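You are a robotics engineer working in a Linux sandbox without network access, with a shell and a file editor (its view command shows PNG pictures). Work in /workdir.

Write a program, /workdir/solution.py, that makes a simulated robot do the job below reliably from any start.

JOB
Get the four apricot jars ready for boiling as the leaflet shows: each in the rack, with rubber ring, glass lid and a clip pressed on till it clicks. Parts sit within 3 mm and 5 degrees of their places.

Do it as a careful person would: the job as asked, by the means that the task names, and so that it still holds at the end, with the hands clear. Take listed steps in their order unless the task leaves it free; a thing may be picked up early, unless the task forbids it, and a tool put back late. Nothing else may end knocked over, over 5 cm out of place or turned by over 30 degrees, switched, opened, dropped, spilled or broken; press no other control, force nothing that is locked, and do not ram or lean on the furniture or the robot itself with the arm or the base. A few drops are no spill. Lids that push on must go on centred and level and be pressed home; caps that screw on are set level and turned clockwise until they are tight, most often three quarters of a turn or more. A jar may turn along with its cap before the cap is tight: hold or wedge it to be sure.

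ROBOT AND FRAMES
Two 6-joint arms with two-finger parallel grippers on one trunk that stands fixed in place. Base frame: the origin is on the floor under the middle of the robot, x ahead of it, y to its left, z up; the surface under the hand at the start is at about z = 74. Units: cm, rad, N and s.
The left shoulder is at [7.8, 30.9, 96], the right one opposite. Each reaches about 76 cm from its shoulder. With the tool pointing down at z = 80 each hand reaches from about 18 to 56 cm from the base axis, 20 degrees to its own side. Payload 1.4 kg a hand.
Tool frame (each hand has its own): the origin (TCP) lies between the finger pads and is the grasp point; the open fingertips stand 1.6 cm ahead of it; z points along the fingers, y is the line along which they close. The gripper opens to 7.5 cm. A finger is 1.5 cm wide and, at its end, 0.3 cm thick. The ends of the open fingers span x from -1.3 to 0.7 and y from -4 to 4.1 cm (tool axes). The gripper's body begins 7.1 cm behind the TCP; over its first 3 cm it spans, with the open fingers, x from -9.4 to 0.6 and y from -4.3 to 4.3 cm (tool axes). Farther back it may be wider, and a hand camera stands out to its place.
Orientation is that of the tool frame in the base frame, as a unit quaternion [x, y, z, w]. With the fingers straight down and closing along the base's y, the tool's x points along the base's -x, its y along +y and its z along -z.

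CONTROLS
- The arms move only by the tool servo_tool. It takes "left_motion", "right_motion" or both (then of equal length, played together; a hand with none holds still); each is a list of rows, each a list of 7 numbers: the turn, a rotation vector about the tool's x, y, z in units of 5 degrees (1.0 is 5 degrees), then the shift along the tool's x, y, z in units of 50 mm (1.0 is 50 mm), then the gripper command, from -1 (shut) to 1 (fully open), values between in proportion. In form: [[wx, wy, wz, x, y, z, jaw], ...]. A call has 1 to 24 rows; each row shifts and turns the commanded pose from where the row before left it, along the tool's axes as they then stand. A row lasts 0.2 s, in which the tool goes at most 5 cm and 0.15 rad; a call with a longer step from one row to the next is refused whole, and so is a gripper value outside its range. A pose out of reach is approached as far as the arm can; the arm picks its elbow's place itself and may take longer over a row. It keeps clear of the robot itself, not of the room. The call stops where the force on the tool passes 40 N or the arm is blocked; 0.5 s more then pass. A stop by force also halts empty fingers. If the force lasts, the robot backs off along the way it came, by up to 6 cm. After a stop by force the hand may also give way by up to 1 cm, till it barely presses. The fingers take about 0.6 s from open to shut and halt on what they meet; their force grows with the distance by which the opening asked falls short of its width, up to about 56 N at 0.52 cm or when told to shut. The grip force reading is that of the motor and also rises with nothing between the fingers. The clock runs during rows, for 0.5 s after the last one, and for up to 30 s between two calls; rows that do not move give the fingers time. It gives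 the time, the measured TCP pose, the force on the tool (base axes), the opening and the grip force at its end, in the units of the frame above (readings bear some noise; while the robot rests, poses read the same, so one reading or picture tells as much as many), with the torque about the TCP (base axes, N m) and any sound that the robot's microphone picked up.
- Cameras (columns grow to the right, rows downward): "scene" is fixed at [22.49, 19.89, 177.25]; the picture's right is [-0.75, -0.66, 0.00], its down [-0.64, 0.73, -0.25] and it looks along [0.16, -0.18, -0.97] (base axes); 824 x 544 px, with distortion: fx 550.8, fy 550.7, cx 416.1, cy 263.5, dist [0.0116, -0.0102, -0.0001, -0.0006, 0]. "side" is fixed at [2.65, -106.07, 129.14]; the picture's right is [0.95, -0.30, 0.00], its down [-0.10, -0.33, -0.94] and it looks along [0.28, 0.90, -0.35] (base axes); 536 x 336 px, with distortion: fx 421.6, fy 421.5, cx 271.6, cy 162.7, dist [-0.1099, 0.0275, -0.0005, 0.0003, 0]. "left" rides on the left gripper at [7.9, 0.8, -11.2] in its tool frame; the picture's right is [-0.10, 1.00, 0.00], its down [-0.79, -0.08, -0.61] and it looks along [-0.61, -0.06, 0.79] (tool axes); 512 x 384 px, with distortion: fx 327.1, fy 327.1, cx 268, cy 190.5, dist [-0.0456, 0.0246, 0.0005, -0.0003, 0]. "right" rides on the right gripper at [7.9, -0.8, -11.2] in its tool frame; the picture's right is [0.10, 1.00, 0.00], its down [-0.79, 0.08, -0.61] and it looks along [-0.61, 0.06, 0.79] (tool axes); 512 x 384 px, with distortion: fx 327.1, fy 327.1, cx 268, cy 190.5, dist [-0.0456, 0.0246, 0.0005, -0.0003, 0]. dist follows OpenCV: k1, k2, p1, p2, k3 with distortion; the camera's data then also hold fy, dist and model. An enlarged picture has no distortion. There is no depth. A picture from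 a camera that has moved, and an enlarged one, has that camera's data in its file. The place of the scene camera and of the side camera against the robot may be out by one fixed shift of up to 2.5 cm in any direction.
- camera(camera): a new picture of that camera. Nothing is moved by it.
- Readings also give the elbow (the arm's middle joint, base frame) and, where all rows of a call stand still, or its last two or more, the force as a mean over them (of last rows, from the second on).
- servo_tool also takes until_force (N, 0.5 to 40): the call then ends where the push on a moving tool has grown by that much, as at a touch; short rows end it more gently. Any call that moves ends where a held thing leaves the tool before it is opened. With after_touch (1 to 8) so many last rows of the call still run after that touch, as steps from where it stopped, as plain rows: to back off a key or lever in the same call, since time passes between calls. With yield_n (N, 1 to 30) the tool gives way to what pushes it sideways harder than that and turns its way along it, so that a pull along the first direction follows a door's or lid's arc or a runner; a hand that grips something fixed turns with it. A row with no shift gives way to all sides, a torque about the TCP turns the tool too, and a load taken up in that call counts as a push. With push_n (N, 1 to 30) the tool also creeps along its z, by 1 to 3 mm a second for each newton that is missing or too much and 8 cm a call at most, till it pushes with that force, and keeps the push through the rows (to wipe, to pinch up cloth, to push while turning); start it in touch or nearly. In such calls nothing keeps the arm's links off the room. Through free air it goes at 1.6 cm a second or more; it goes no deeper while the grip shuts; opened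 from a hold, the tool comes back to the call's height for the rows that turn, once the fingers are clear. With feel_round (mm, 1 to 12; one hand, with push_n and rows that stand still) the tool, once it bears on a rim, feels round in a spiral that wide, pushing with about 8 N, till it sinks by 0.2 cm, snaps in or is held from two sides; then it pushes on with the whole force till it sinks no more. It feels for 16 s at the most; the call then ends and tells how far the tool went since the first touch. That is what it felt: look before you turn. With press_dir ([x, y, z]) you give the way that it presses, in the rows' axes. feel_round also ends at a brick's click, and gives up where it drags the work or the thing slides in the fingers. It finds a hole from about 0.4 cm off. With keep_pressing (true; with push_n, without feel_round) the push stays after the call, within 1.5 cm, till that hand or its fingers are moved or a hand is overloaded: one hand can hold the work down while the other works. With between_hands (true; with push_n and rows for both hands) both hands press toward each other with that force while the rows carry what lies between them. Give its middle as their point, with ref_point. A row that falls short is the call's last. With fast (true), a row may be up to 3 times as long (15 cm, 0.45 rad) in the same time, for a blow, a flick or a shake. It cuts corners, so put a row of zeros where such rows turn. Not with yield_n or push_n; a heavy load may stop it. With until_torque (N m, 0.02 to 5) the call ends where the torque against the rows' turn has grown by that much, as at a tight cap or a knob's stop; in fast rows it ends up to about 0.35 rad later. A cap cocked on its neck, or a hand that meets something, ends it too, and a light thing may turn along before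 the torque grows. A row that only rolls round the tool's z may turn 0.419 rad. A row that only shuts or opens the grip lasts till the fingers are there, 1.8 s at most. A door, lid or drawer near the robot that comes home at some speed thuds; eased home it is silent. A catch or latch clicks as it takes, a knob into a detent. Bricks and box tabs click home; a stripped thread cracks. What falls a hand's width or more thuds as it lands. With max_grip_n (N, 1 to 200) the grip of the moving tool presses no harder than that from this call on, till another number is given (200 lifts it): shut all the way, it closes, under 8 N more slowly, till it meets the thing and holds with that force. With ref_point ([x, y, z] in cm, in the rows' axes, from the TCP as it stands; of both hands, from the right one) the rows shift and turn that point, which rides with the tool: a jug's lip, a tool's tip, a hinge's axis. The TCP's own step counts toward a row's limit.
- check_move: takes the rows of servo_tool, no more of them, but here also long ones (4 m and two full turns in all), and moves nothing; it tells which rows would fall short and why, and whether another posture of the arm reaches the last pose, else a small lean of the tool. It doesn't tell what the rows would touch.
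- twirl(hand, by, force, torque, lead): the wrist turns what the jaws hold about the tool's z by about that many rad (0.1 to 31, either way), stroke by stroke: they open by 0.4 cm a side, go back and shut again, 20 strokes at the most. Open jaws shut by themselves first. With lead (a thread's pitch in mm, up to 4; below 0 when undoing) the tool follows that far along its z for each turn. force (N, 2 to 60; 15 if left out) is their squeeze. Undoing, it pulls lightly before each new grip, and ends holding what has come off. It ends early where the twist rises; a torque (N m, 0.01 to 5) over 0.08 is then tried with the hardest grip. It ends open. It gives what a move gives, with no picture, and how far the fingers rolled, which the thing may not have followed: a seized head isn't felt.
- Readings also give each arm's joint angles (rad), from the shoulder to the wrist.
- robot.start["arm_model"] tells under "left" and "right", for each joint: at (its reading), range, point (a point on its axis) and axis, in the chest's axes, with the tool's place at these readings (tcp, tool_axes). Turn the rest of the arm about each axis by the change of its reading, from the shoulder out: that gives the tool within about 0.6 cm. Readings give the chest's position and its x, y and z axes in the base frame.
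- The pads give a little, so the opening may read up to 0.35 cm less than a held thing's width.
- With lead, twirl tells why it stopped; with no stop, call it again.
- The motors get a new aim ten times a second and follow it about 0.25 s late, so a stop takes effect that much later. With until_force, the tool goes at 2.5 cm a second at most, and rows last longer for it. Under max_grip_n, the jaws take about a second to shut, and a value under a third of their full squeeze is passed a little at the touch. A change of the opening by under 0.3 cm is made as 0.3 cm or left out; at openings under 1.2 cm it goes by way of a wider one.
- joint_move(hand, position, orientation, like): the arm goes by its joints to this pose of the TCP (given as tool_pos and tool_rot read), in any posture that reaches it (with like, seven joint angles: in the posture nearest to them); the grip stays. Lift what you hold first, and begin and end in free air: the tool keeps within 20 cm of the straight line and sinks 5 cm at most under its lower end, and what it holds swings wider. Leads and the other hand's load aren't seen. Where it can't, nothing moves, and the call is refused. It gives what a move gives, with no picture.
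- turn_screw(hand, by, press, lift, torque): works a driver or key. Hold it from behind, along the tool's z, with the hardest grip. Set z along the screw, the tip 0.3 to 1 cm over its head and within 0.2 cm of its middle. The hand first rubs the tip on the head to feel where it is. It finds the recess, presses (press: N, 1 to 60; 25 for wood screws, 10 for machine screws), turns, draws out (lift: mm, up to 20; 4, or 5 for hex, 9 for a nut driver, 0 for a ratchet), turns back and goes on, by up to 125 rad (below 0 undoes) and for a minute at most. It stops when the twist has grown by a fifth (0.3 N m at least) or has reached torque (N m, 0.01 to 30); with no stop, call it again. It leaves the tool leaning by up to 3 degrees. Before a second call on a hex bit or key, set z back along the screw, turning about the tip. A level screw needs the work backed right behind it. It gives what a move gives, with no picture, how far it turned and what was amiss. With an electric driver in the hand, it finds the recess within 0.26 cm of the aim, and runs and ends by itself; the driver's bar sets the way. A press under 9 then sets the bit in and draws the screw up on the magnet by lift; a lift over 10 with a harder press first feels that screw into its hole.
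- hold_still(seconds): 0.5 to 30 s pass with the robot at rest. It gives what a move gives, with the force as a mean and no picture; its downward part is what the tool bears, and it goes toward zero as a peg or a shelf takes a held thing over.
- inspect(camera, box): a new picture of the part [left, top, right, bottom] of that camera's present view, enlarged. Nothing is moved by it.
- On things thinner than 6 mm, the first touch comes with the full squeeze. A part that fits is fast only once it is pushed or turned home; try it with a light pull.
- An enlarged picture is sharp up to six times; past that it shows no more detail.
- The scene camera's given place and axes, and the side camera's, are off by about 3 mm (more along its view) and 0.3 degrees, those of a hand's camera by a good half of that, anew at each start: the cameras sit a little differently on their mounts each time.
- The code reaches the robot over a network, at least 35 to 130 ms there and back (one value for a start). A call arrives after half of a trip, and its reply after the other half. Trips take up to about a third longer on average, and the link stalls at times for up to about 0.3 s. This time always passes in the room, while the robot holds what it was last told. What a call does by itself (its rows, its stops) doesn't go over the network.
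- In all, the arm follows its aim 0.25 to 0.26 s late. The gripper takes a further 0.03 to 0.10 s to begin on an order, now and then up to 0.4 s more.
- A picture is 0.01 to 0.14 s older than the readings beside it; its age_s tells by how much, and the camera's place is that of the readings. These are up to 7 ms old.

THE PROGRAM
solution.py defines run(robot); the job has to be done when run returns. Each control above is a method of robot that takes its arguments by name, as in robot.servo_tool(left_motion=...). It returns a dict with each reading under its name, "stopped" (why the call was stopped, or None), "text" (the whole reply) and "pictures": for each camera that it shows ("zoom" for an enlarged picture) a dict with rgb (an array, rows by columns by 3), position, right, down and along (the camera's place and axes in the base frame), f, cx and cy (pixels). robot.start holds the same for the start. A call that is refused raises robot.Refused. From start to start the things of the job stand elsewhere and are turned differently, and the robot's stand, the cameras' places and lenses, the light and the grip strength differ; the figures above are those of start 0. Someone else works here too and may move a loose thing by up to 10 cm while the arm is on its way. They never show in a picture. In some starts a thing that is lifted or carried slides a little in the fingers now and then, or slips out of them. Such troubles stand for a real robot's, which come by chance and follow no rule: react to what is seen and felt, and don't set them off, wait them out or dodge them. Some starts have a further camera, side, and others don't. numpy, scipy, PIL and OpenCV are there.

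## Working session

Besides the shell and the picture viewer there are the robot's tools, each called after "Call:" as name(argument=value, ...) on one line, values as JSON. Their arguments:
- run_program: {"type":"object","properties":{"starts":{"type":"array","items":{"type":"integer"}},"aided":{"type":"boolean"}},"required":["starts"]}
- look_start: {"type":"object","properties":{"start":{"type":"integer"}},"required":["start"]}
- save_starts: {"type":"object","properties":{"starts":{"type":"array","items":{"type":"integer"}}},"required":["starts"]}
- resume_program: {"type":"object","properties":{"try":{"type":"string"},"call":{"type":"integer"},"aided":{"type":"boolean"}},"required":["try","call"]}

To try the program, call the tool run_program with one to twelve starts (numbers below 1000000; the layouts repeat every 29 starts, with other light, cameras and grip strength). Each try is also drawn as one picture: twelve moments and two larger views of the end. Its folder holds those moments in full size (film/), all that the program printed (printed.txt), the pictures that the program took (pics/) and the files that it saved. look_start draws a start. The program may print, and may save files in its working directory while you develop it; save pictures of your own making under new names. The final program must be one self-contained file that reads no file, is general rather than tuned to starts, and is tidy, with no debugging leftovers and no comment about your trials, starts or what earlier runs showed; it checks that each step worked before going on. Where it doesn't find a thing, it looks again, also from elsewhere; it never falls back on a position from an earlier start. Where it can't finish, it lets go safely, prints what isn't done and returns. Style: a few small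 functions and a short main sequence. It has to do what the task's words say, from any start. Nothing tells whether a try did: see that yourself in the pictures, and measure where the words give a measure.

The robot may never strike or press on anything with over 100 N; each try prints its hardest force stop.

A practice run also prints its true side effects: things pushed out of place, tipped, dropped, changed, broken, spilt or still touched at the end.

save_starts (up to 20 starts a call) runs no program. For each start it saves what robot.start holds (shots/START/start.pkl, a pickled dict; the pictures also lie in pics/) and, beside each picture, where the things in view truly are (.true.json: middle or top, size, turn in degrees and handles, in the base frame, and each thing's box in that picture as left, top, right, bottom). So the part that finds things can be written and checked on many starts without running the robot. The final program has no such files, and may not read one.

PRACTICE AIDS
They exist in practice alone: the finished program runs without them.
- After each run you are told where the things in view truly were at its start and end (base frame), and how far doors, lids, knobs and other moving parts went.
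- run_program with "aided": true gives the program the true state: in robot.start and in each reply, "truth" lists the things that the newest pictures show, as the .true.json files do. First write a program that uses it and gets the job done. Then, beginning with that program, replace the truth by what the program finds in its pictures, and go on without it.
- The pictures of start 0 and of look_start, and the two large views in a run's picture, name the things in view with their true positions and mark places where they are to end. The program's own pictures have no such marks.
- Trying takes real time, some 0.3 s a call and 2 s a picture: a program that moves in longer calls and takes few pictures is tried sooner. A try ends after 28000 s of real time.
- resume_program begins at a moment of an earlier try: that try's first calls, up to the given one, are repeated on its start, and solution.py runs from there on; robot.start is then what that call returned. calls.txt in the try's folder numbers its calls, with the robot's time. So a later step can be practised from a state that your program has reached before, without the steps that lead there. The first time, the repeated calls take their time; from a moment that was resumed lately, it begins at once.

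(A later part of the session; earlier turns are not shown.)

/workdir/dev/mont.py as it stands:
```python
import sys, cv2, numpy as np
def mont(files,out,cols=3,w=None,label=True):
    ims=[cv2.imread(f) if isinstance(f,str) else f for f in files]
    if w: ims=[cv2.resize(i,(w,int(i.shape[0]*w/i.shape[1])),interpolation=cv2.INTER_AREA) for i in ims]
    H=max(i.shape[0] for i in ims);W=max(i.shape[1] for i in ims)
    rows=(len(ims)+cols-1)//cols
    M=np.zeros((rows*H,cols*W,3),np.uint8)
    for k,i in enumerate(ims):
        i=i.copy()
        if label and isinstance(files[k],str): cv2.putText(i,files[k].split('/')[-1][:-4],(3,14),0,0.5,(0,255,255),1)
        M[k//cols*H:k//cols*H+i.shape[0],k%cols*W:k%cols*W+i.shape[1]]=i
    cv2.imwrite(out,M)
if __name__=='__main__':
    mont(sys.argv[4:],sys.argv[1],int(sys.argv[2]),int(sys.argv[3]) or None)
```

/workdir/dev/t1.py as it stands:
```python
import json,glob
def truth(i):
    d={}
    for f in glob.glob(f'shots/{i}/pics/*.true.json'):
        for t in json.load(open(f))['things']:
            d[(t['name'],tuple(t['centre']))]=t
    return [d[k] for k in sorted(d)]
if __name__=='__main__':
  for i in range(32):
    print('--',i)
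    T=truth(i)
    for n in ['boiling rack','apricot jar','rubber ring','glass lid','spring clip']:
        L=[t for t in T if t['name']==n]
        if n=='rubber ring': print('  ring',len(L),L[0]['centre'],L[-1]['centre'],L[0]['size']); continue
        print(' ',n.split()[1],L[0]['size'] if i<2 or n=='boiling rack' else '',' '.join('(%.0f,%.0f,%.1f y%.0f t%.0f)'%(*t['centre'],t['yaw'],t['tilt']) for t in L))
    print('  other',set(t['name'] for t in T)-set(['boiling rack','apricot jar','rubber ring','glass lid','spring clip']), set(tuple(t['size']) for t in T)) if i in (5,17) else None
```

```bash
cd /workdir && cat src/p8_skills.py
```

```text
# ---------------------------------------------------------------- getting to know the arms

SIGHTINGS = 7
TELLING = np.array([1.5, 1.5, 1.5, 1, 1, 0.6])
SEARCH_SPOTS = np.array([(24, 26, MAT), (24, -2, MAT), (24, -26, MAT), (45, -25, MAT), (62, -15, MAT), (45, 5, MAT),
                         (62, 25, MAT), (45, 40, MAT)])


def park(room, arm):
    if room.rack is None:
        arm.resync()
        arm.go(PARK[arm.side])
    elif norm(arm.miss(PARK[arm.side])) > 6:
        travel(room, arm, PARK[arm.side])


def find_fingers(arm):
    """Correct the camera's mount by where the open fingers show in its picture."""
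    tips = search(arm.look(apply(arm.T, CUBE * [1, 4.8, 2])), "fingers", [arm.T], 0.8, [0.003] * 3 + [0.4] * 3)
    if tips.score > 0.45:
        arm.mount = inv(tips.T) @ arm.T @ arm.mount


def outlooks(room, arm, spot):
    """Roomy poses from which the hand's camera sees a spot, with their joint angles."""
    obstacles, found = room.obstacles(), []
    for yaw, back, z, lean in itertools.product(YAWS, (0, 7, 14, 22, 30), (88, 95), (-0.15, 0.1, 0.35, 0.6)):
        T = aim(yaw, lean, spot * [1, 1, 0] + rot(Z * yaw) @ [-back, 0, z])
        u = arm.solve(T, 0.2)
        if u is not None and arm.sees(T, spot, 70) and min(clearance(T, OPEN, obstacles)) > 5:
            found.append((u, T))
    return found


def overview(arm, options, spot):
    """The outlook that shows most of a spot's surroundings, and from as near above as may be."""
    return max(options, key=lambda option: 40 * arm.sees(option[1], spot + circle(14, 0), 0).mean()
               - norm((option[1] @ arm.mount)[:2, 3] - spot[:2]) - 3 * abs(option[0][5]))


def sight_rack(room, arm, trust):
    """The hand camera's true pose and its weight, judged by the rack's holes; None if too few show."""
    view = arm.look(apply(room.rack, circle(12 if arm.sightings else 17, 0)))
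    match = match_holes(view, room.rack, trust)
    if match is None or len(match[0]) < 12:
        return None
    arm.white = white_of(view, room.rack) if not arm.sightings else arm.white
    return camera_from_holes(view, room.rack, *match)


def calibrate(room, arm):
    """Learn the arm's errors from looks at the rack out of postures that differ as much as they can.
    Where the looks disagree, it begins anew."""
    find_fingers(arm)
    options, visited, odd = outlooks(room, arm, room.rack[:3, 3]), [], 0
    while options and len(arm.sightings) < SIGHTINGS and len(visited) < 2 * SIGHTINGS + 2:
        if arm.sightings:
            u, T = max(options, key=lambda option: min(norm((option[0] - other) * TELLING) for other in visited))
        else:
            u, T = overview(arm, options, room.rack[:3, 3])
        options = [option for option in options if norm(option[0] - u) > 0.2]
        visited.append(u)
        with contextlib.suppress(Trouble):
            travel(room, arm, T)
            sighting = sight_rack(room, arm, 1.0 if arm.sightings else 0.2)
            odd += sighting is not None and not arm.learn(*sighting)
        if odd == 2:
            arm.sightings, arm.error, odd = [], 0 * arm.error, 0
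    park(room, arm)


def look_around(room):
    """Search with the hands' cameras for what the fixed camera does not show."""
    for spot in SEARCH_SPOTS:
        arm = room.left if spot[1] > 0 else room.right
        options = outlooks(room, arm, spot) if any(map(room.missing, KINDS)) else []
        if options:
            with contextlib.suppress(Trouble):
                park(room, arm.other)
                travel(room, arm, overview(arm, options, spot)[1])
                room.scan(arm, arm.look(), 2)


# ---------------------------------------------------------------- taking and setting down

LYING = {"jar": [np.eye(3), rot(Y * np.pi / 2), rot(X * np.pi / 2)], "ring": [np.eye(3)], "lid": [np.eye(3)],
         "clip": [rot(X * roll * DEG) for roll in (0, 65, 90, -65, -90, 180)]}
DROP = {"jar": -0.2, "ring": 1.05, "lid": 0.1, "clip": 0.1}
IN_VIEW = {"jar": 0.75, "ring": 1.0, "lid": 1.0, "clip": 1.0}
GATE = {"jar": 3.6, "ring": 1.5, "lid": 1.8, "clip": 3.0}
TIP = np.array([0.1, 0, 1.55])
PUSHES = list(range(8, 30, 3))


def close_up(arm, kind, T):
    return arm.look(Thing(kind, T).middle + CUBE * [4.3, 4.3, 4.5 if kind == "jar" else 2])


def locate(arm, kind, T, within=1.5, others=()):
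    """The thing expected at T, or else in one of the other poses, as the hand's camera sees it from here.
    None if two pictures do not show it."""
    for _ in range(2):
        view = close_up(arm, kind, T)
        thing = search(view, kind, [T], within, CLOSELY)
        if len(others) and thing.score < 0.45:
            thing = likeliest_of([thing, search(view, kind, [T, *others], within, FREELY)])
        if thing.score > SURE:
            return thing
    return None


def expect(arm, thing, within):
    seen = locate(arm, thing.kind, thing.T, within)
    if seen is None:
        raise Trouble("a %s is not where it was seen" % thing.kind)
    return seen


def vantage(room, arm, hover, points, share):
    """The nearest pose behind or before a hover from which the hand's camera sees that share of the points."""
    ahead, obstacles = unit((hover @ arm.mount)[:3, 2] * [1, 1, 0]), cKDTree(room.obstacles())

    def rate(T):
        way = norm(T - hover)
        free = way == 0 or arm.solve(T, 0.03) is not None and leeway(arm, T, obstacles) > 1.2
        return min(arm.sees(T, points, 8).mean(), share) - 0.015 * way - (not free)

    return best([shift(Z * up - ahead * back) @ hover for back in range(-4, 21, 2) for up in (0, 4)], rate)[1]


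def sink(arm, T, point, height):
    """From a hover, bring a point of the hand to that height straight above where T has it."""
    for limit in (1.5 * DEG, 2.3 * DEG):
        if arm.skew(T, point) > limit:
            arm.go(arm.above(T, point, max(height + 1.5, -arm.miss(T, point)[2])))
    above = arm.above(T, point, height)
    stopped = arm.stroke(above, point)
    arm.trim(above, point)
    return stopped


def lower(arm, T, point, gate):
    """Straight down from a hover till the point of the hand is where T has it, lined up at the gate's height."""
    stopped = sink(arm, T, point, gate) or arm.stroke(T, point, speed=0.7)
    if not stopped and arm.miss(T, point)[2] < -0.15:
        stopped = arm.stroke(T, point)
    if stopped or arm.miss(T, point)[2] < -0.6:
        raise Trouble("the %s hand met something on its way down" % arm.side)
    arm.trim(T, point, tries=2)


def rise(arm, height, point=(0, 0, 0)):
    arm.stroke(shift(Z * height) @ arm.T, point, speed=1.5)
    arm.resync()


def sits(thing, seat, play):
    """Whether a thing is level and down in its seat, and no farther than play from its middle."""
    off = thing.middle - Thing(thing.kind, seat).middle
    return norm(off[:2]) < play and abs(off[2]) < 0.85 and thing.tilt < 4.5 * DEG


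def found_seated(room, thing):
    """Note a thing as seated if it turns out to sit in a holder that was left in doubt."""
    for holder in list(room.touched):
        if room.due(holder) == thing.kind != "clip" and sits(thing, room.seat(thing.kind, holder), 0.7):
            room.settle(thing, holder)
    return thing.holder is not None


def approach(room, arm, thing, T, pad):
    """Hover over a thing with the hand at T in its frame; tells whether it lies as was thought."""
    travel(room, arm, vantage(room, arm, arm.above(thing.T @ T, pad, HOVER), thing.points, IN_VIEW[thing.kind]))
    turns = [R for R in rests(thing.kind) if thing.kind == "clip" or R[:, 2] @ thing.T[:3, 2] > 0.5]
    seen = locate(arm, thing.kind, thing.T, 2.5, [resting(thing.kind, R, thing.foot) for R in turns])
    if seen is None or any(clash(seen, other) for other in room.things if other is not thing):
        room.failures.append(thing)
        raise Trouble("a %s is not where it was seen" % thing.kind)
    change, thing.T, thing.score = inv(thing.T) @ seen.T, seen.T, seen.score
    return not found_seated(room, thing) and norm(change[:3, 3]) < 2 and norm(rotvec(change)) < 14 * DEG


def shove(arm, T):
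    """Come down astride a ring or a lid and close the fingers just to its width, which centres it in the hand."""
    lower(arm, T, FLAT_PAD, 2.0)
    arm.jaws(2 * RIM, rows=2)
    arm.jaws(6.6)
    rise(arm, 3.0, FLAT_PAD)


def straighten(room, thing, holder):
    """Nudge a ring or a lid that hangs askew on the jar, so that it drops into place; False if none does."""
    askew = norm((thing.middle - room.seat(thing.kind, holder)[:3, 3])) < 1.6 and 3 * DEG < thing.tilt < 25 * DEG
    nudge = askew and thing.nudges < 4 and plan_nudge(room, thing)
    if not nudge:
        return False
    (arm, T), leaning = nudge, thing.T[:3, 2]
    thing.nudges += 1
    park(room, arm.other)
    arm.jaws(OPEN)
    if approach(room, arm, thing, T, FLAT_PAD) and norm(thing.T[:3, 2] - leaning) < 5 * DEG:
        shove(arm, thing.T @ T)
        arm.jaws(OPEN)
        rise(arm, 3.0, FLAT_PAD)
        approach(room, arm, thing, T, FLAT_PAD)
    return True


def open_gap(arm, ring, grip):
    """Push a ring against its peg, so that a finger fits in on the other side."""
    shove(arm, ring.T @ astride(grip))
    arm.jaws(grip.opening)
    arm.go(arm.above(ring.T @ grip.T, grip.pad, 4.5))
    arm.stroke(arm.above(ring.T @ grip.T, grip.pad, 2.5), grip.pad)
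    ring.T = expect(arm, ring, 1.5).T


def take_hold(room, arm, thing, grip):
    """Shut the fingers on a thing; from here on it is the arm's load."""
    arm.jaws(0, grip.force)
    if not grip.widths[0] < arm.width < grip.widths[1]:
        room.failures.extend([thing] * (arm.width < grip.widths[0]))
        arm.jaws(grip.opening, rows=2)
        raise Trouble("the fingers missed a %s" % thing.kind)
    held = inv(arm.T) @ thing.T
    if thing.kind == "clip":
        across = held[:3, np.abs(held[1, :3]).argmax()]
        held = shift(grip.pad) @ turn(np.cross(across, Y) * np.sign(across[1])) @ shift(-grip.pad) @ held
    arm.source = thing
    arm.load, arm.grip = Thing(thing.kind, shift(-Y * apply(held @ grip.T, grip.pad)[1]) @ held), grip
    room.things = [other for other in room.things if other is not thing]


def pick(room, arm, thing, grip):
    """Lift a thing; False if it lay otherwise than was thought, so that the move has to be planned again."""
    tight = threaded(room, thing)
    arm.jaws(OPEN if tight else grip.opening)
    if not approach(room, arm, thing, astride(grip) if tight else grip.T, grip.pad):
        return False
    if tight:
        open_gap(arm, thing, grip)
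        if found_seated(room, thing):
            return False
    elif thing.kind != "jar":
        sink(arm, thing.T @ grip.T, grip.pad, 3.0)
        seen = locate(arm, thing.kind, thing.T, 1.0)
        if seen is None and not approach(room, arm, thing, grip.T, grip.pad):
            return False
        thing.T = (seen or thing).T
    lower(arm, thing.T @ grip.T, grip.pad, 1.5 if tight else 2.5)
    take_hold(room, arm, thing, grip)
    rise(arm, 4.0, grip.pad)
    return True


def draw_nearer(room, lid):
    """Slide a lid that lies too far for a grip towards the shoulder, with the shut fingers pressed on its top."""
    arm = min((room.left, room.right), key=lambda arm: norm(arm.base - lid.middle))
    inward, obstacles = unit((arm.base - lid.middle) * [1, 1, 0]), room.obstacles(lid)
    touches = [aim(heading(-inward), lean, lid.middle + inward + Z * 0.6) @ turn(Z * roll) @ shift(-TIP)
               for lean in LEANS for roll in (0, 0.8, -0.8, 1.5, -1.5)]
    rating, T = best(touches, lambda T: ease(room, arm, T, 0, obstacles) + T[2, 2] ** 2)
    if rating == -np.inf:
        raise Trouble("a lid is out of reach")
    park(room, arm.other)
    arm.jaws(OPEN)
    before = lid.middle
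    approach(room, arm, lid, inv(lid.T) @ T, TIP)
    T = shift(lid.middle - before) @ T
    arm.jaws(0, 10)
    lower(arm, T, TIP, 2.0)
    arm.go(shift(-Z * 2.5) @ T, shift(inward * 5.5 - Z * 2.5) @ T, speed=1)
    rise(arm, HOVER, TIP)
    lid.T = shift(inward * 4.5) @ lid.T


def check_load(arm):
    """See how the load sits in the fingers now."""
    load, T, pad = arm.load, arm.T, shift(arm.grip.pad)
    view = close_up(arm, load.kind, T @ load.T)
    slides = ([np.eye(4)] + [shift(way) for way in (0.6 * X, -0.6 * X, -0.6 * Z, 0.6 * Z, 1.2 * Z)]
              + [pad @ turn(axis * angle) @ inv(pad) for axis in ([Y, X] if load.kind == "ring" else [Y])
                 for angle in (0.2, -0.2, 0.45, -0.45)])
    fits = [fit(view, load.kind, T @ slide @ load.T, [0.05, 0.08, 0.05, 0.3, 0.08, 0.3], T[:3, :3]) for slide in slides]
    seen = max(fits, key=lambda thing: thing.score + 0.03 * (thing is fits[0]))
    if seen.score < 0.17 or seen.colour < 0.06 or arm.width < arm.grip.widths[0]:
        raise Trouble("a %s has slipped in the fingers" % load.kind)
    load.T = inv(T) @ seen.T


def hold_over(room, arm, goal):
    travel(room, arm, arm.above(goal @ inv(arm.load.T), arm.load.T[:3, 3], HOVER + (arm.load.kind == "clip")))
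    check_load(arm)


def carry(room, arm, goals):
    """Bring the load over the handiest of the goals, and return that one."""
    rating, goal = best_goal(room, arm, arm.load, arm.load.T, arm.grip.opening, goals)
    if rating == -np.inf:
        raise Trouble("the %s cannot be set down as it is held" % arm.load.kind)
    hold_over(room, arm, goal)
    return goal


def release(room, arm):
    """Let go of the load and rise; it is a loose thing again."""
    thing = Thing(arm.load.kind, arm.T @ arm.load.T, 1.0)
    arm.jaws(max(arm.grip.opening, 1.6), rows=2)
    arm.load = None
    room.things.append(thing)
    rise(arm, HOVER - 0.5, arm.grip.pad)
    return thing


def set_down(room, arm, goals):
    goal = carry(room, arm, goals)
    lower(arm, goal @ inv(arm.load.T), arm.load.T[:3, 3], 2.5)
    thing = release(room, arm)
    thing.T = settled(thing.kind, goal)


def hand_over(room, holder):
    """Pass the clip from the right hand to the left, which takes it across its legs; returns its goals."""
    giver, taker = room.right, room.left
    check_load(giver)
    grip, goals = plan_take(room, holder)
    travel(room, giver, plan_meeting(room, grip))
    check_load(giver)
    clip = Thing("clip", giver.T @ giver.load.T)
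    taker.jaws(OPEN)
    travel(room, taker, taker.above(clip.T @ grip.T, grip.pad, HOVER))
    clip = expect(taker, clip, 2.5)
    sink(taker, clip.T @ grip.T, grip.pad, 3.5)
    clip = expect(taker, clip, 1.0)
    lower(taker, clip.T @ grip.T, grip.pad, 2.5)
    take_hold(room, taker, clip, grip)
    giver.jaws(4.0, rows=2)
    giver.load = None
    giver.go(giver.T @ BACK_OUT, speed=2)
    park(room, giver)
    return goals


# ---------------------------------------------------------------- putting the jars together

def true_seat(room, arm, kind, holder):
    """The seat's place as the hand's camera shows it: by the rack's holes for a jar, else by the part below."""
    seat = room.seat(kind, holder)[:3, 3]
    if kind == "jar":
        travel(room, arm, vantage(room, arm, arm.T, apply(room.rack, DISC), 0.6))
        sighting = sight_rack(room, arm, 0.3)
        place = sighting and apply(arm.T @ arm.mount @ inv(sighting[0]), seat)
    else:
        below = room.stack(holder)[-1]
        if kind == "lid":
            travel(room, arm, vantage(room, arm, arm.T, below.points, 0.55))
        seen, top = locate(arm, below.kind, below.T, 1.0), JAR_TOP * (below.kind == "jar")
        level = seen and seen.tilt < 5.5 * DEG
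        place = apply(seen.T, Z * top) + Z * (SEAT[kind] - SEAT[below.kind] - top) if level else None
    if place is None or norm(place - seat) > 1.3:
        room.doubt(holder)
        raise Trouble("the seat for a %s is not where it was" % kind)
    return place


def press(arm):
    """Give the held clip short, straight pushes, each harder than the last, till it is heard to snap on."""
    point = arm.load.T[:3, 3]
    arm.stroke(shift(-Z * 0.8) @ arm.T, point)
    start, touch = arm.u, arm.T
    for count in range(1, len(PUSHES) + 1):
        rising = PUSHES[:count]
        stopped = arm.bear(start, point, rising + rising[-1:] + rising[::-1])
        if arm.snapped or stopped or norm(arm.miss(touch, point)[:2]) > 0.75:
            break
    arm.bear(start, point, (not stopped) * np.array([5, 2, 0, 0]))


def slip_over(arm, T):
    """Lower the held clip till it hovers just over the lid's middle; False if a leg lands on the lid's edge."""
    hooks, middle, close = apply(arm.load.T, -Z * 2.1), arm.load.T[:3, 3], shift(Z * 0.4) @ T
    sink(arm, T, hooks, GATE["clip"])
    for goal, point, short in ((arm.above(T, hooks, 1.1), hooks, 0.6), (close, middle, 1.3)):
        stopped, miss = arm.stroke(goal, point, speed=0.7), arm.miss(goal, point)
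        if stopped or miss[2] < -short or norm(miss[:2]) > 0.7:
            return False
    arm.trim(close, middle, tries=3)
    return True


def snap_on(room, arm, holder, goal):
    """Line the clip up from close above and press it on. It only takes in the lid's very middle."""
    arm.snapped, nudge = False, np.zeros(3)
    along, across = iter([0, 0.15, -0.15, 0.28, -0.28]), iter([0, 0.2, -0.2])
    while np.isfinite(nudge).all():
        sink(arm, goal @ inv(arm.load.T), arm.load.T[:3, 3], GATE["clip"] + 0.5)
        check_load(arm)
        goal = pose(goal[:3, :3], true_seat(room, arm, "clip", holder))
        if slip_over(arm, goal @ shift(nudge) @ inv(arm.load.T)):
            press(arm)
            nudge[1] = next(across, np.nan)
        else:
            nudge[0] = next(along, np.nan)
        if arm.snapped:
            return
        rise(arm, GATE["clip"] + 1.0 + (goal - arm.T @ arm.load.T)[2, 3], arm.load.T[:3, 3])
    raise Trouble("a clip did not snap on")


def seat_load(room, arm, holder):
    """Bring the load down into its seat, a clip till it snaps on; returns its pose there."""
    kind = arm.load.kind
    goal = carry(room, arm, turned(room.seat(kind, holder), kind))
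    goal = pose(goal[:3, :3], true_seat(room, arm, kind, holder))
    if norm((goal - arm.T @ arm.load.T)[:2, 3]) > 1.6:
        hold_over(room, arm, goal)
    room.touched.add(holder)
    if kind == "clip":
        snap_on(room, arm, holder, goal)
    else:
        lower(arm, shift(Z * DROP[kind]) @ goal @ inv(arm.load.T), arm.load.T[:3, 3], GATE[kind])
    return goal


def install(room, arm, holder):
    """Put the load in its seat and check that it sits there. If it lies askew it counts as loose."""
    goal = seat_load(room, arm, holder)
    thing = release(room, arm)
    if thing.kind != "clip":
        travel(room, arm, vantage(room, arm, arm.T, thing.points, IN_VIEW[thing.kind]))
        leaning = [resting(thing.kind, R, Thing(thing.kind, goal).foot) for R in rests(thing.kind)[:9]]
        seen = locate(arm, thing.kind, goal, 1.5, leaning)
        if seen is None:
            raise Trouble("a %s is not where it was put" % thing.kind)
        thing.T = seen.T
    if thing.kind == "clip" or sits(thing, goal, 0.8 if thing.kind == "jar" else 0.4):
        room.settle(thing, holder)


def advance(room, kind, holder):
    """Make one move towards getting a thing of that kind into the holder."""
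    if not room.loose(kind):
        room.failures.clear()
        raise Trouble("no %s is in sight" % kind)
    if kind in ("ring", "lid") and any(straighten(room, thing, holder) for thing in room.loose(kind)):
        return
    move = plan(room, kind, holder)
    if move is None and kind == "lid":
        return draw_nearer(room, room.loose(kind)[0])
    if move is None:
        room.failures.extend(room.loose(kind))
        raise Trouble("no %s can be taken" % kind)
    park(room, move.arm.other)
    if not pick(room, move.arm, move.thing, move.grip):
        return
    arm, goals = (move.arm, move.goals) if move.goals else (room.left, hand_over(room, holder))
    if norm(goals[0][:3, 3] - room.seat(kind, holder)[:3, 3]) < 1:
        install(room, arm, holder)
    else:
        set_down(room, arm, goals)


def clear_hand(room, arm):
    """Get a hand empty and out of the way."""
    if arm.T[2, 3] < 92:
        arm.jaws(arm.asked)
        rise(arm, 6.5)
    if arm.load and arm.width < arm.grip.widths[0]:
        arm.load = None
    if arm.load:
        with contextlib.suppress(Trouble):
            check_load(arm)
        put_aside(room, arm)
    park(room, arm)


def clear_hands(room):
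    """Clear the right hand first, unless the left one is in its way."""
    with contextlib.suppress(Trouble):
        clear_hand(room, room.right)
    clear_hand(room, room.left)
    clear_hand(room, room.right)


def put_aside(room, arm):
    """Set the load down on a free spot, as near as may be to where it came from."""
    load = arm.load
    lie = [rot(Z * yaw) @ R for yaw in YAWS for R in LYING[load.kind]]
    for spot in itertools.islice(free_spots(room, load, arm.source.middle[:2]), 20):
        rating, goal = best_goal(room, arm, load, load.T, arm.grip.opening, [resting(load.kind, R, spot) for R in lie])
        if rating > -np.inf:
            travel(room, arm, arm.above(goal @ inv(load.T), load.T[:3, 3], 4))
            arm.stroke(goal @ inv(load.T), load.T[:3, 3], speed=0.7)
            release(room, arm)
            return
    raise Trouble("there is no place for the %s in the %s hand" % (load.kind, arm.side))
```

```bash
cd /workdir && cat dev/py dev/lib.py dev/build.sh dev/stub.sh; ls dev; cat runs/059_start1003/printed.txt | head -60; ls runs/059_start1003/pics | wc -l; ls -t tmp/*.py | head -8
```

```text
#!/bin/bash
cd /workdir; OMP_NUM_THREADS=1 OPENBLAS_NUM_THREADS=1 PYTHONPATH=/workdir/dev:$PYTHONPATH exec python "$@"
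import glob,pickle,time,sys,os
for f in sorted(glob.glob('/workdir/src/p*.py')): exec(compile(open(f).read(),f,'exec'))
np.set_printoptions(precision=2,suppress=True,linewidth=170)
sys.path.insert(0,'/workdir/dev')
from mont import mont
from t1 import truth
def load(f): return pickle.load(open(f,'rb'))
def refit(a):
    if len(a.error)==len(ERROR_SIZE): return
    a.error=least_squares(lambda error: np.concatenate([error / ERROR_SIZE] + [a.misfit(s, error) for s in a.sightings]),0*ERROR_SIZE,x_scale=ERROR_SIZE).x
import json
def view(f):
    d=json.load(open(f+'.json')); d['rgb']=cv2.imread(f+'.png')[...,::-1].copy(); return View(d)
def save(f,rgb): cv2.imwrite(f,np.ascontiguousarray(rgb[...,::-1]))
#!/bin/bash
cat /workdir/src/p*.py > /workdir/solution.py; cd /workdir; dev/py -c "import solution; print('built', len(solution.HAND_SHAPE))"; wc -l solution.py
#!/bin/bash
cat > /workdir/solution.py <<F
import os; os.environ['OMP_NUM_THREADS']='1'; os.environ['OPENBLAS_NUM_THREADS']='1'
import sys; sys.path.insert(0,'/workdir/dev')
import harness
def run(robot): harness.$1
F
/workdir/dev/py -c "import solution" && echo stub ok
__pycache__
arm0.py
b1.py
base.py
bl.py
build.sh
c1.py
c2.py
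d1.py
d2.py
d3.py
d4.py
d5.py
d6.py
dry.py
dryall.sh
ed.py
exp.py
f1.py
f2.py
f3.py
f4.py
h1.py
h2.py
harness.py
j1.py
k1.py
k2.py
kin.py
l1.py
l2.py
last.sh
lf.py
lg.sh
lib.py
m1.py
m2.py
mont.py
p1.py
py
r1.py
r2.py
r3.py
r4.py
r5.py
reach.py
s1.py
stub.sh
t1.py
t2.py
tr.sh
why.py
x1.py
the seat for a jar is not where it was
the right hand was held up on its way
a clip did not snap on
the seat for a clip is not where it was
a clip did not snap on
the seat for a clip is not where it was
the left hand met something on its way down
the left hand met something on its way down
a clip did not snap on
the seat for a clip is not where it was
a clip did not snap on
the seat for a clip is not where it was
the left hand met something on its way down
a clip did not snap on
a clip did not snap on
the seat for a clip is not where it was
a clip did not snap on
a clip did not snap on
the seat for a clip is not where it was
Not done: clip in holder 4
918
tmp/t9.py
tmp/t8.py
tmp/e.py
tmp/t7.py
tmp/solution_059.py
tmp/t6.py
tmp/old.py
tmp/all.py
```

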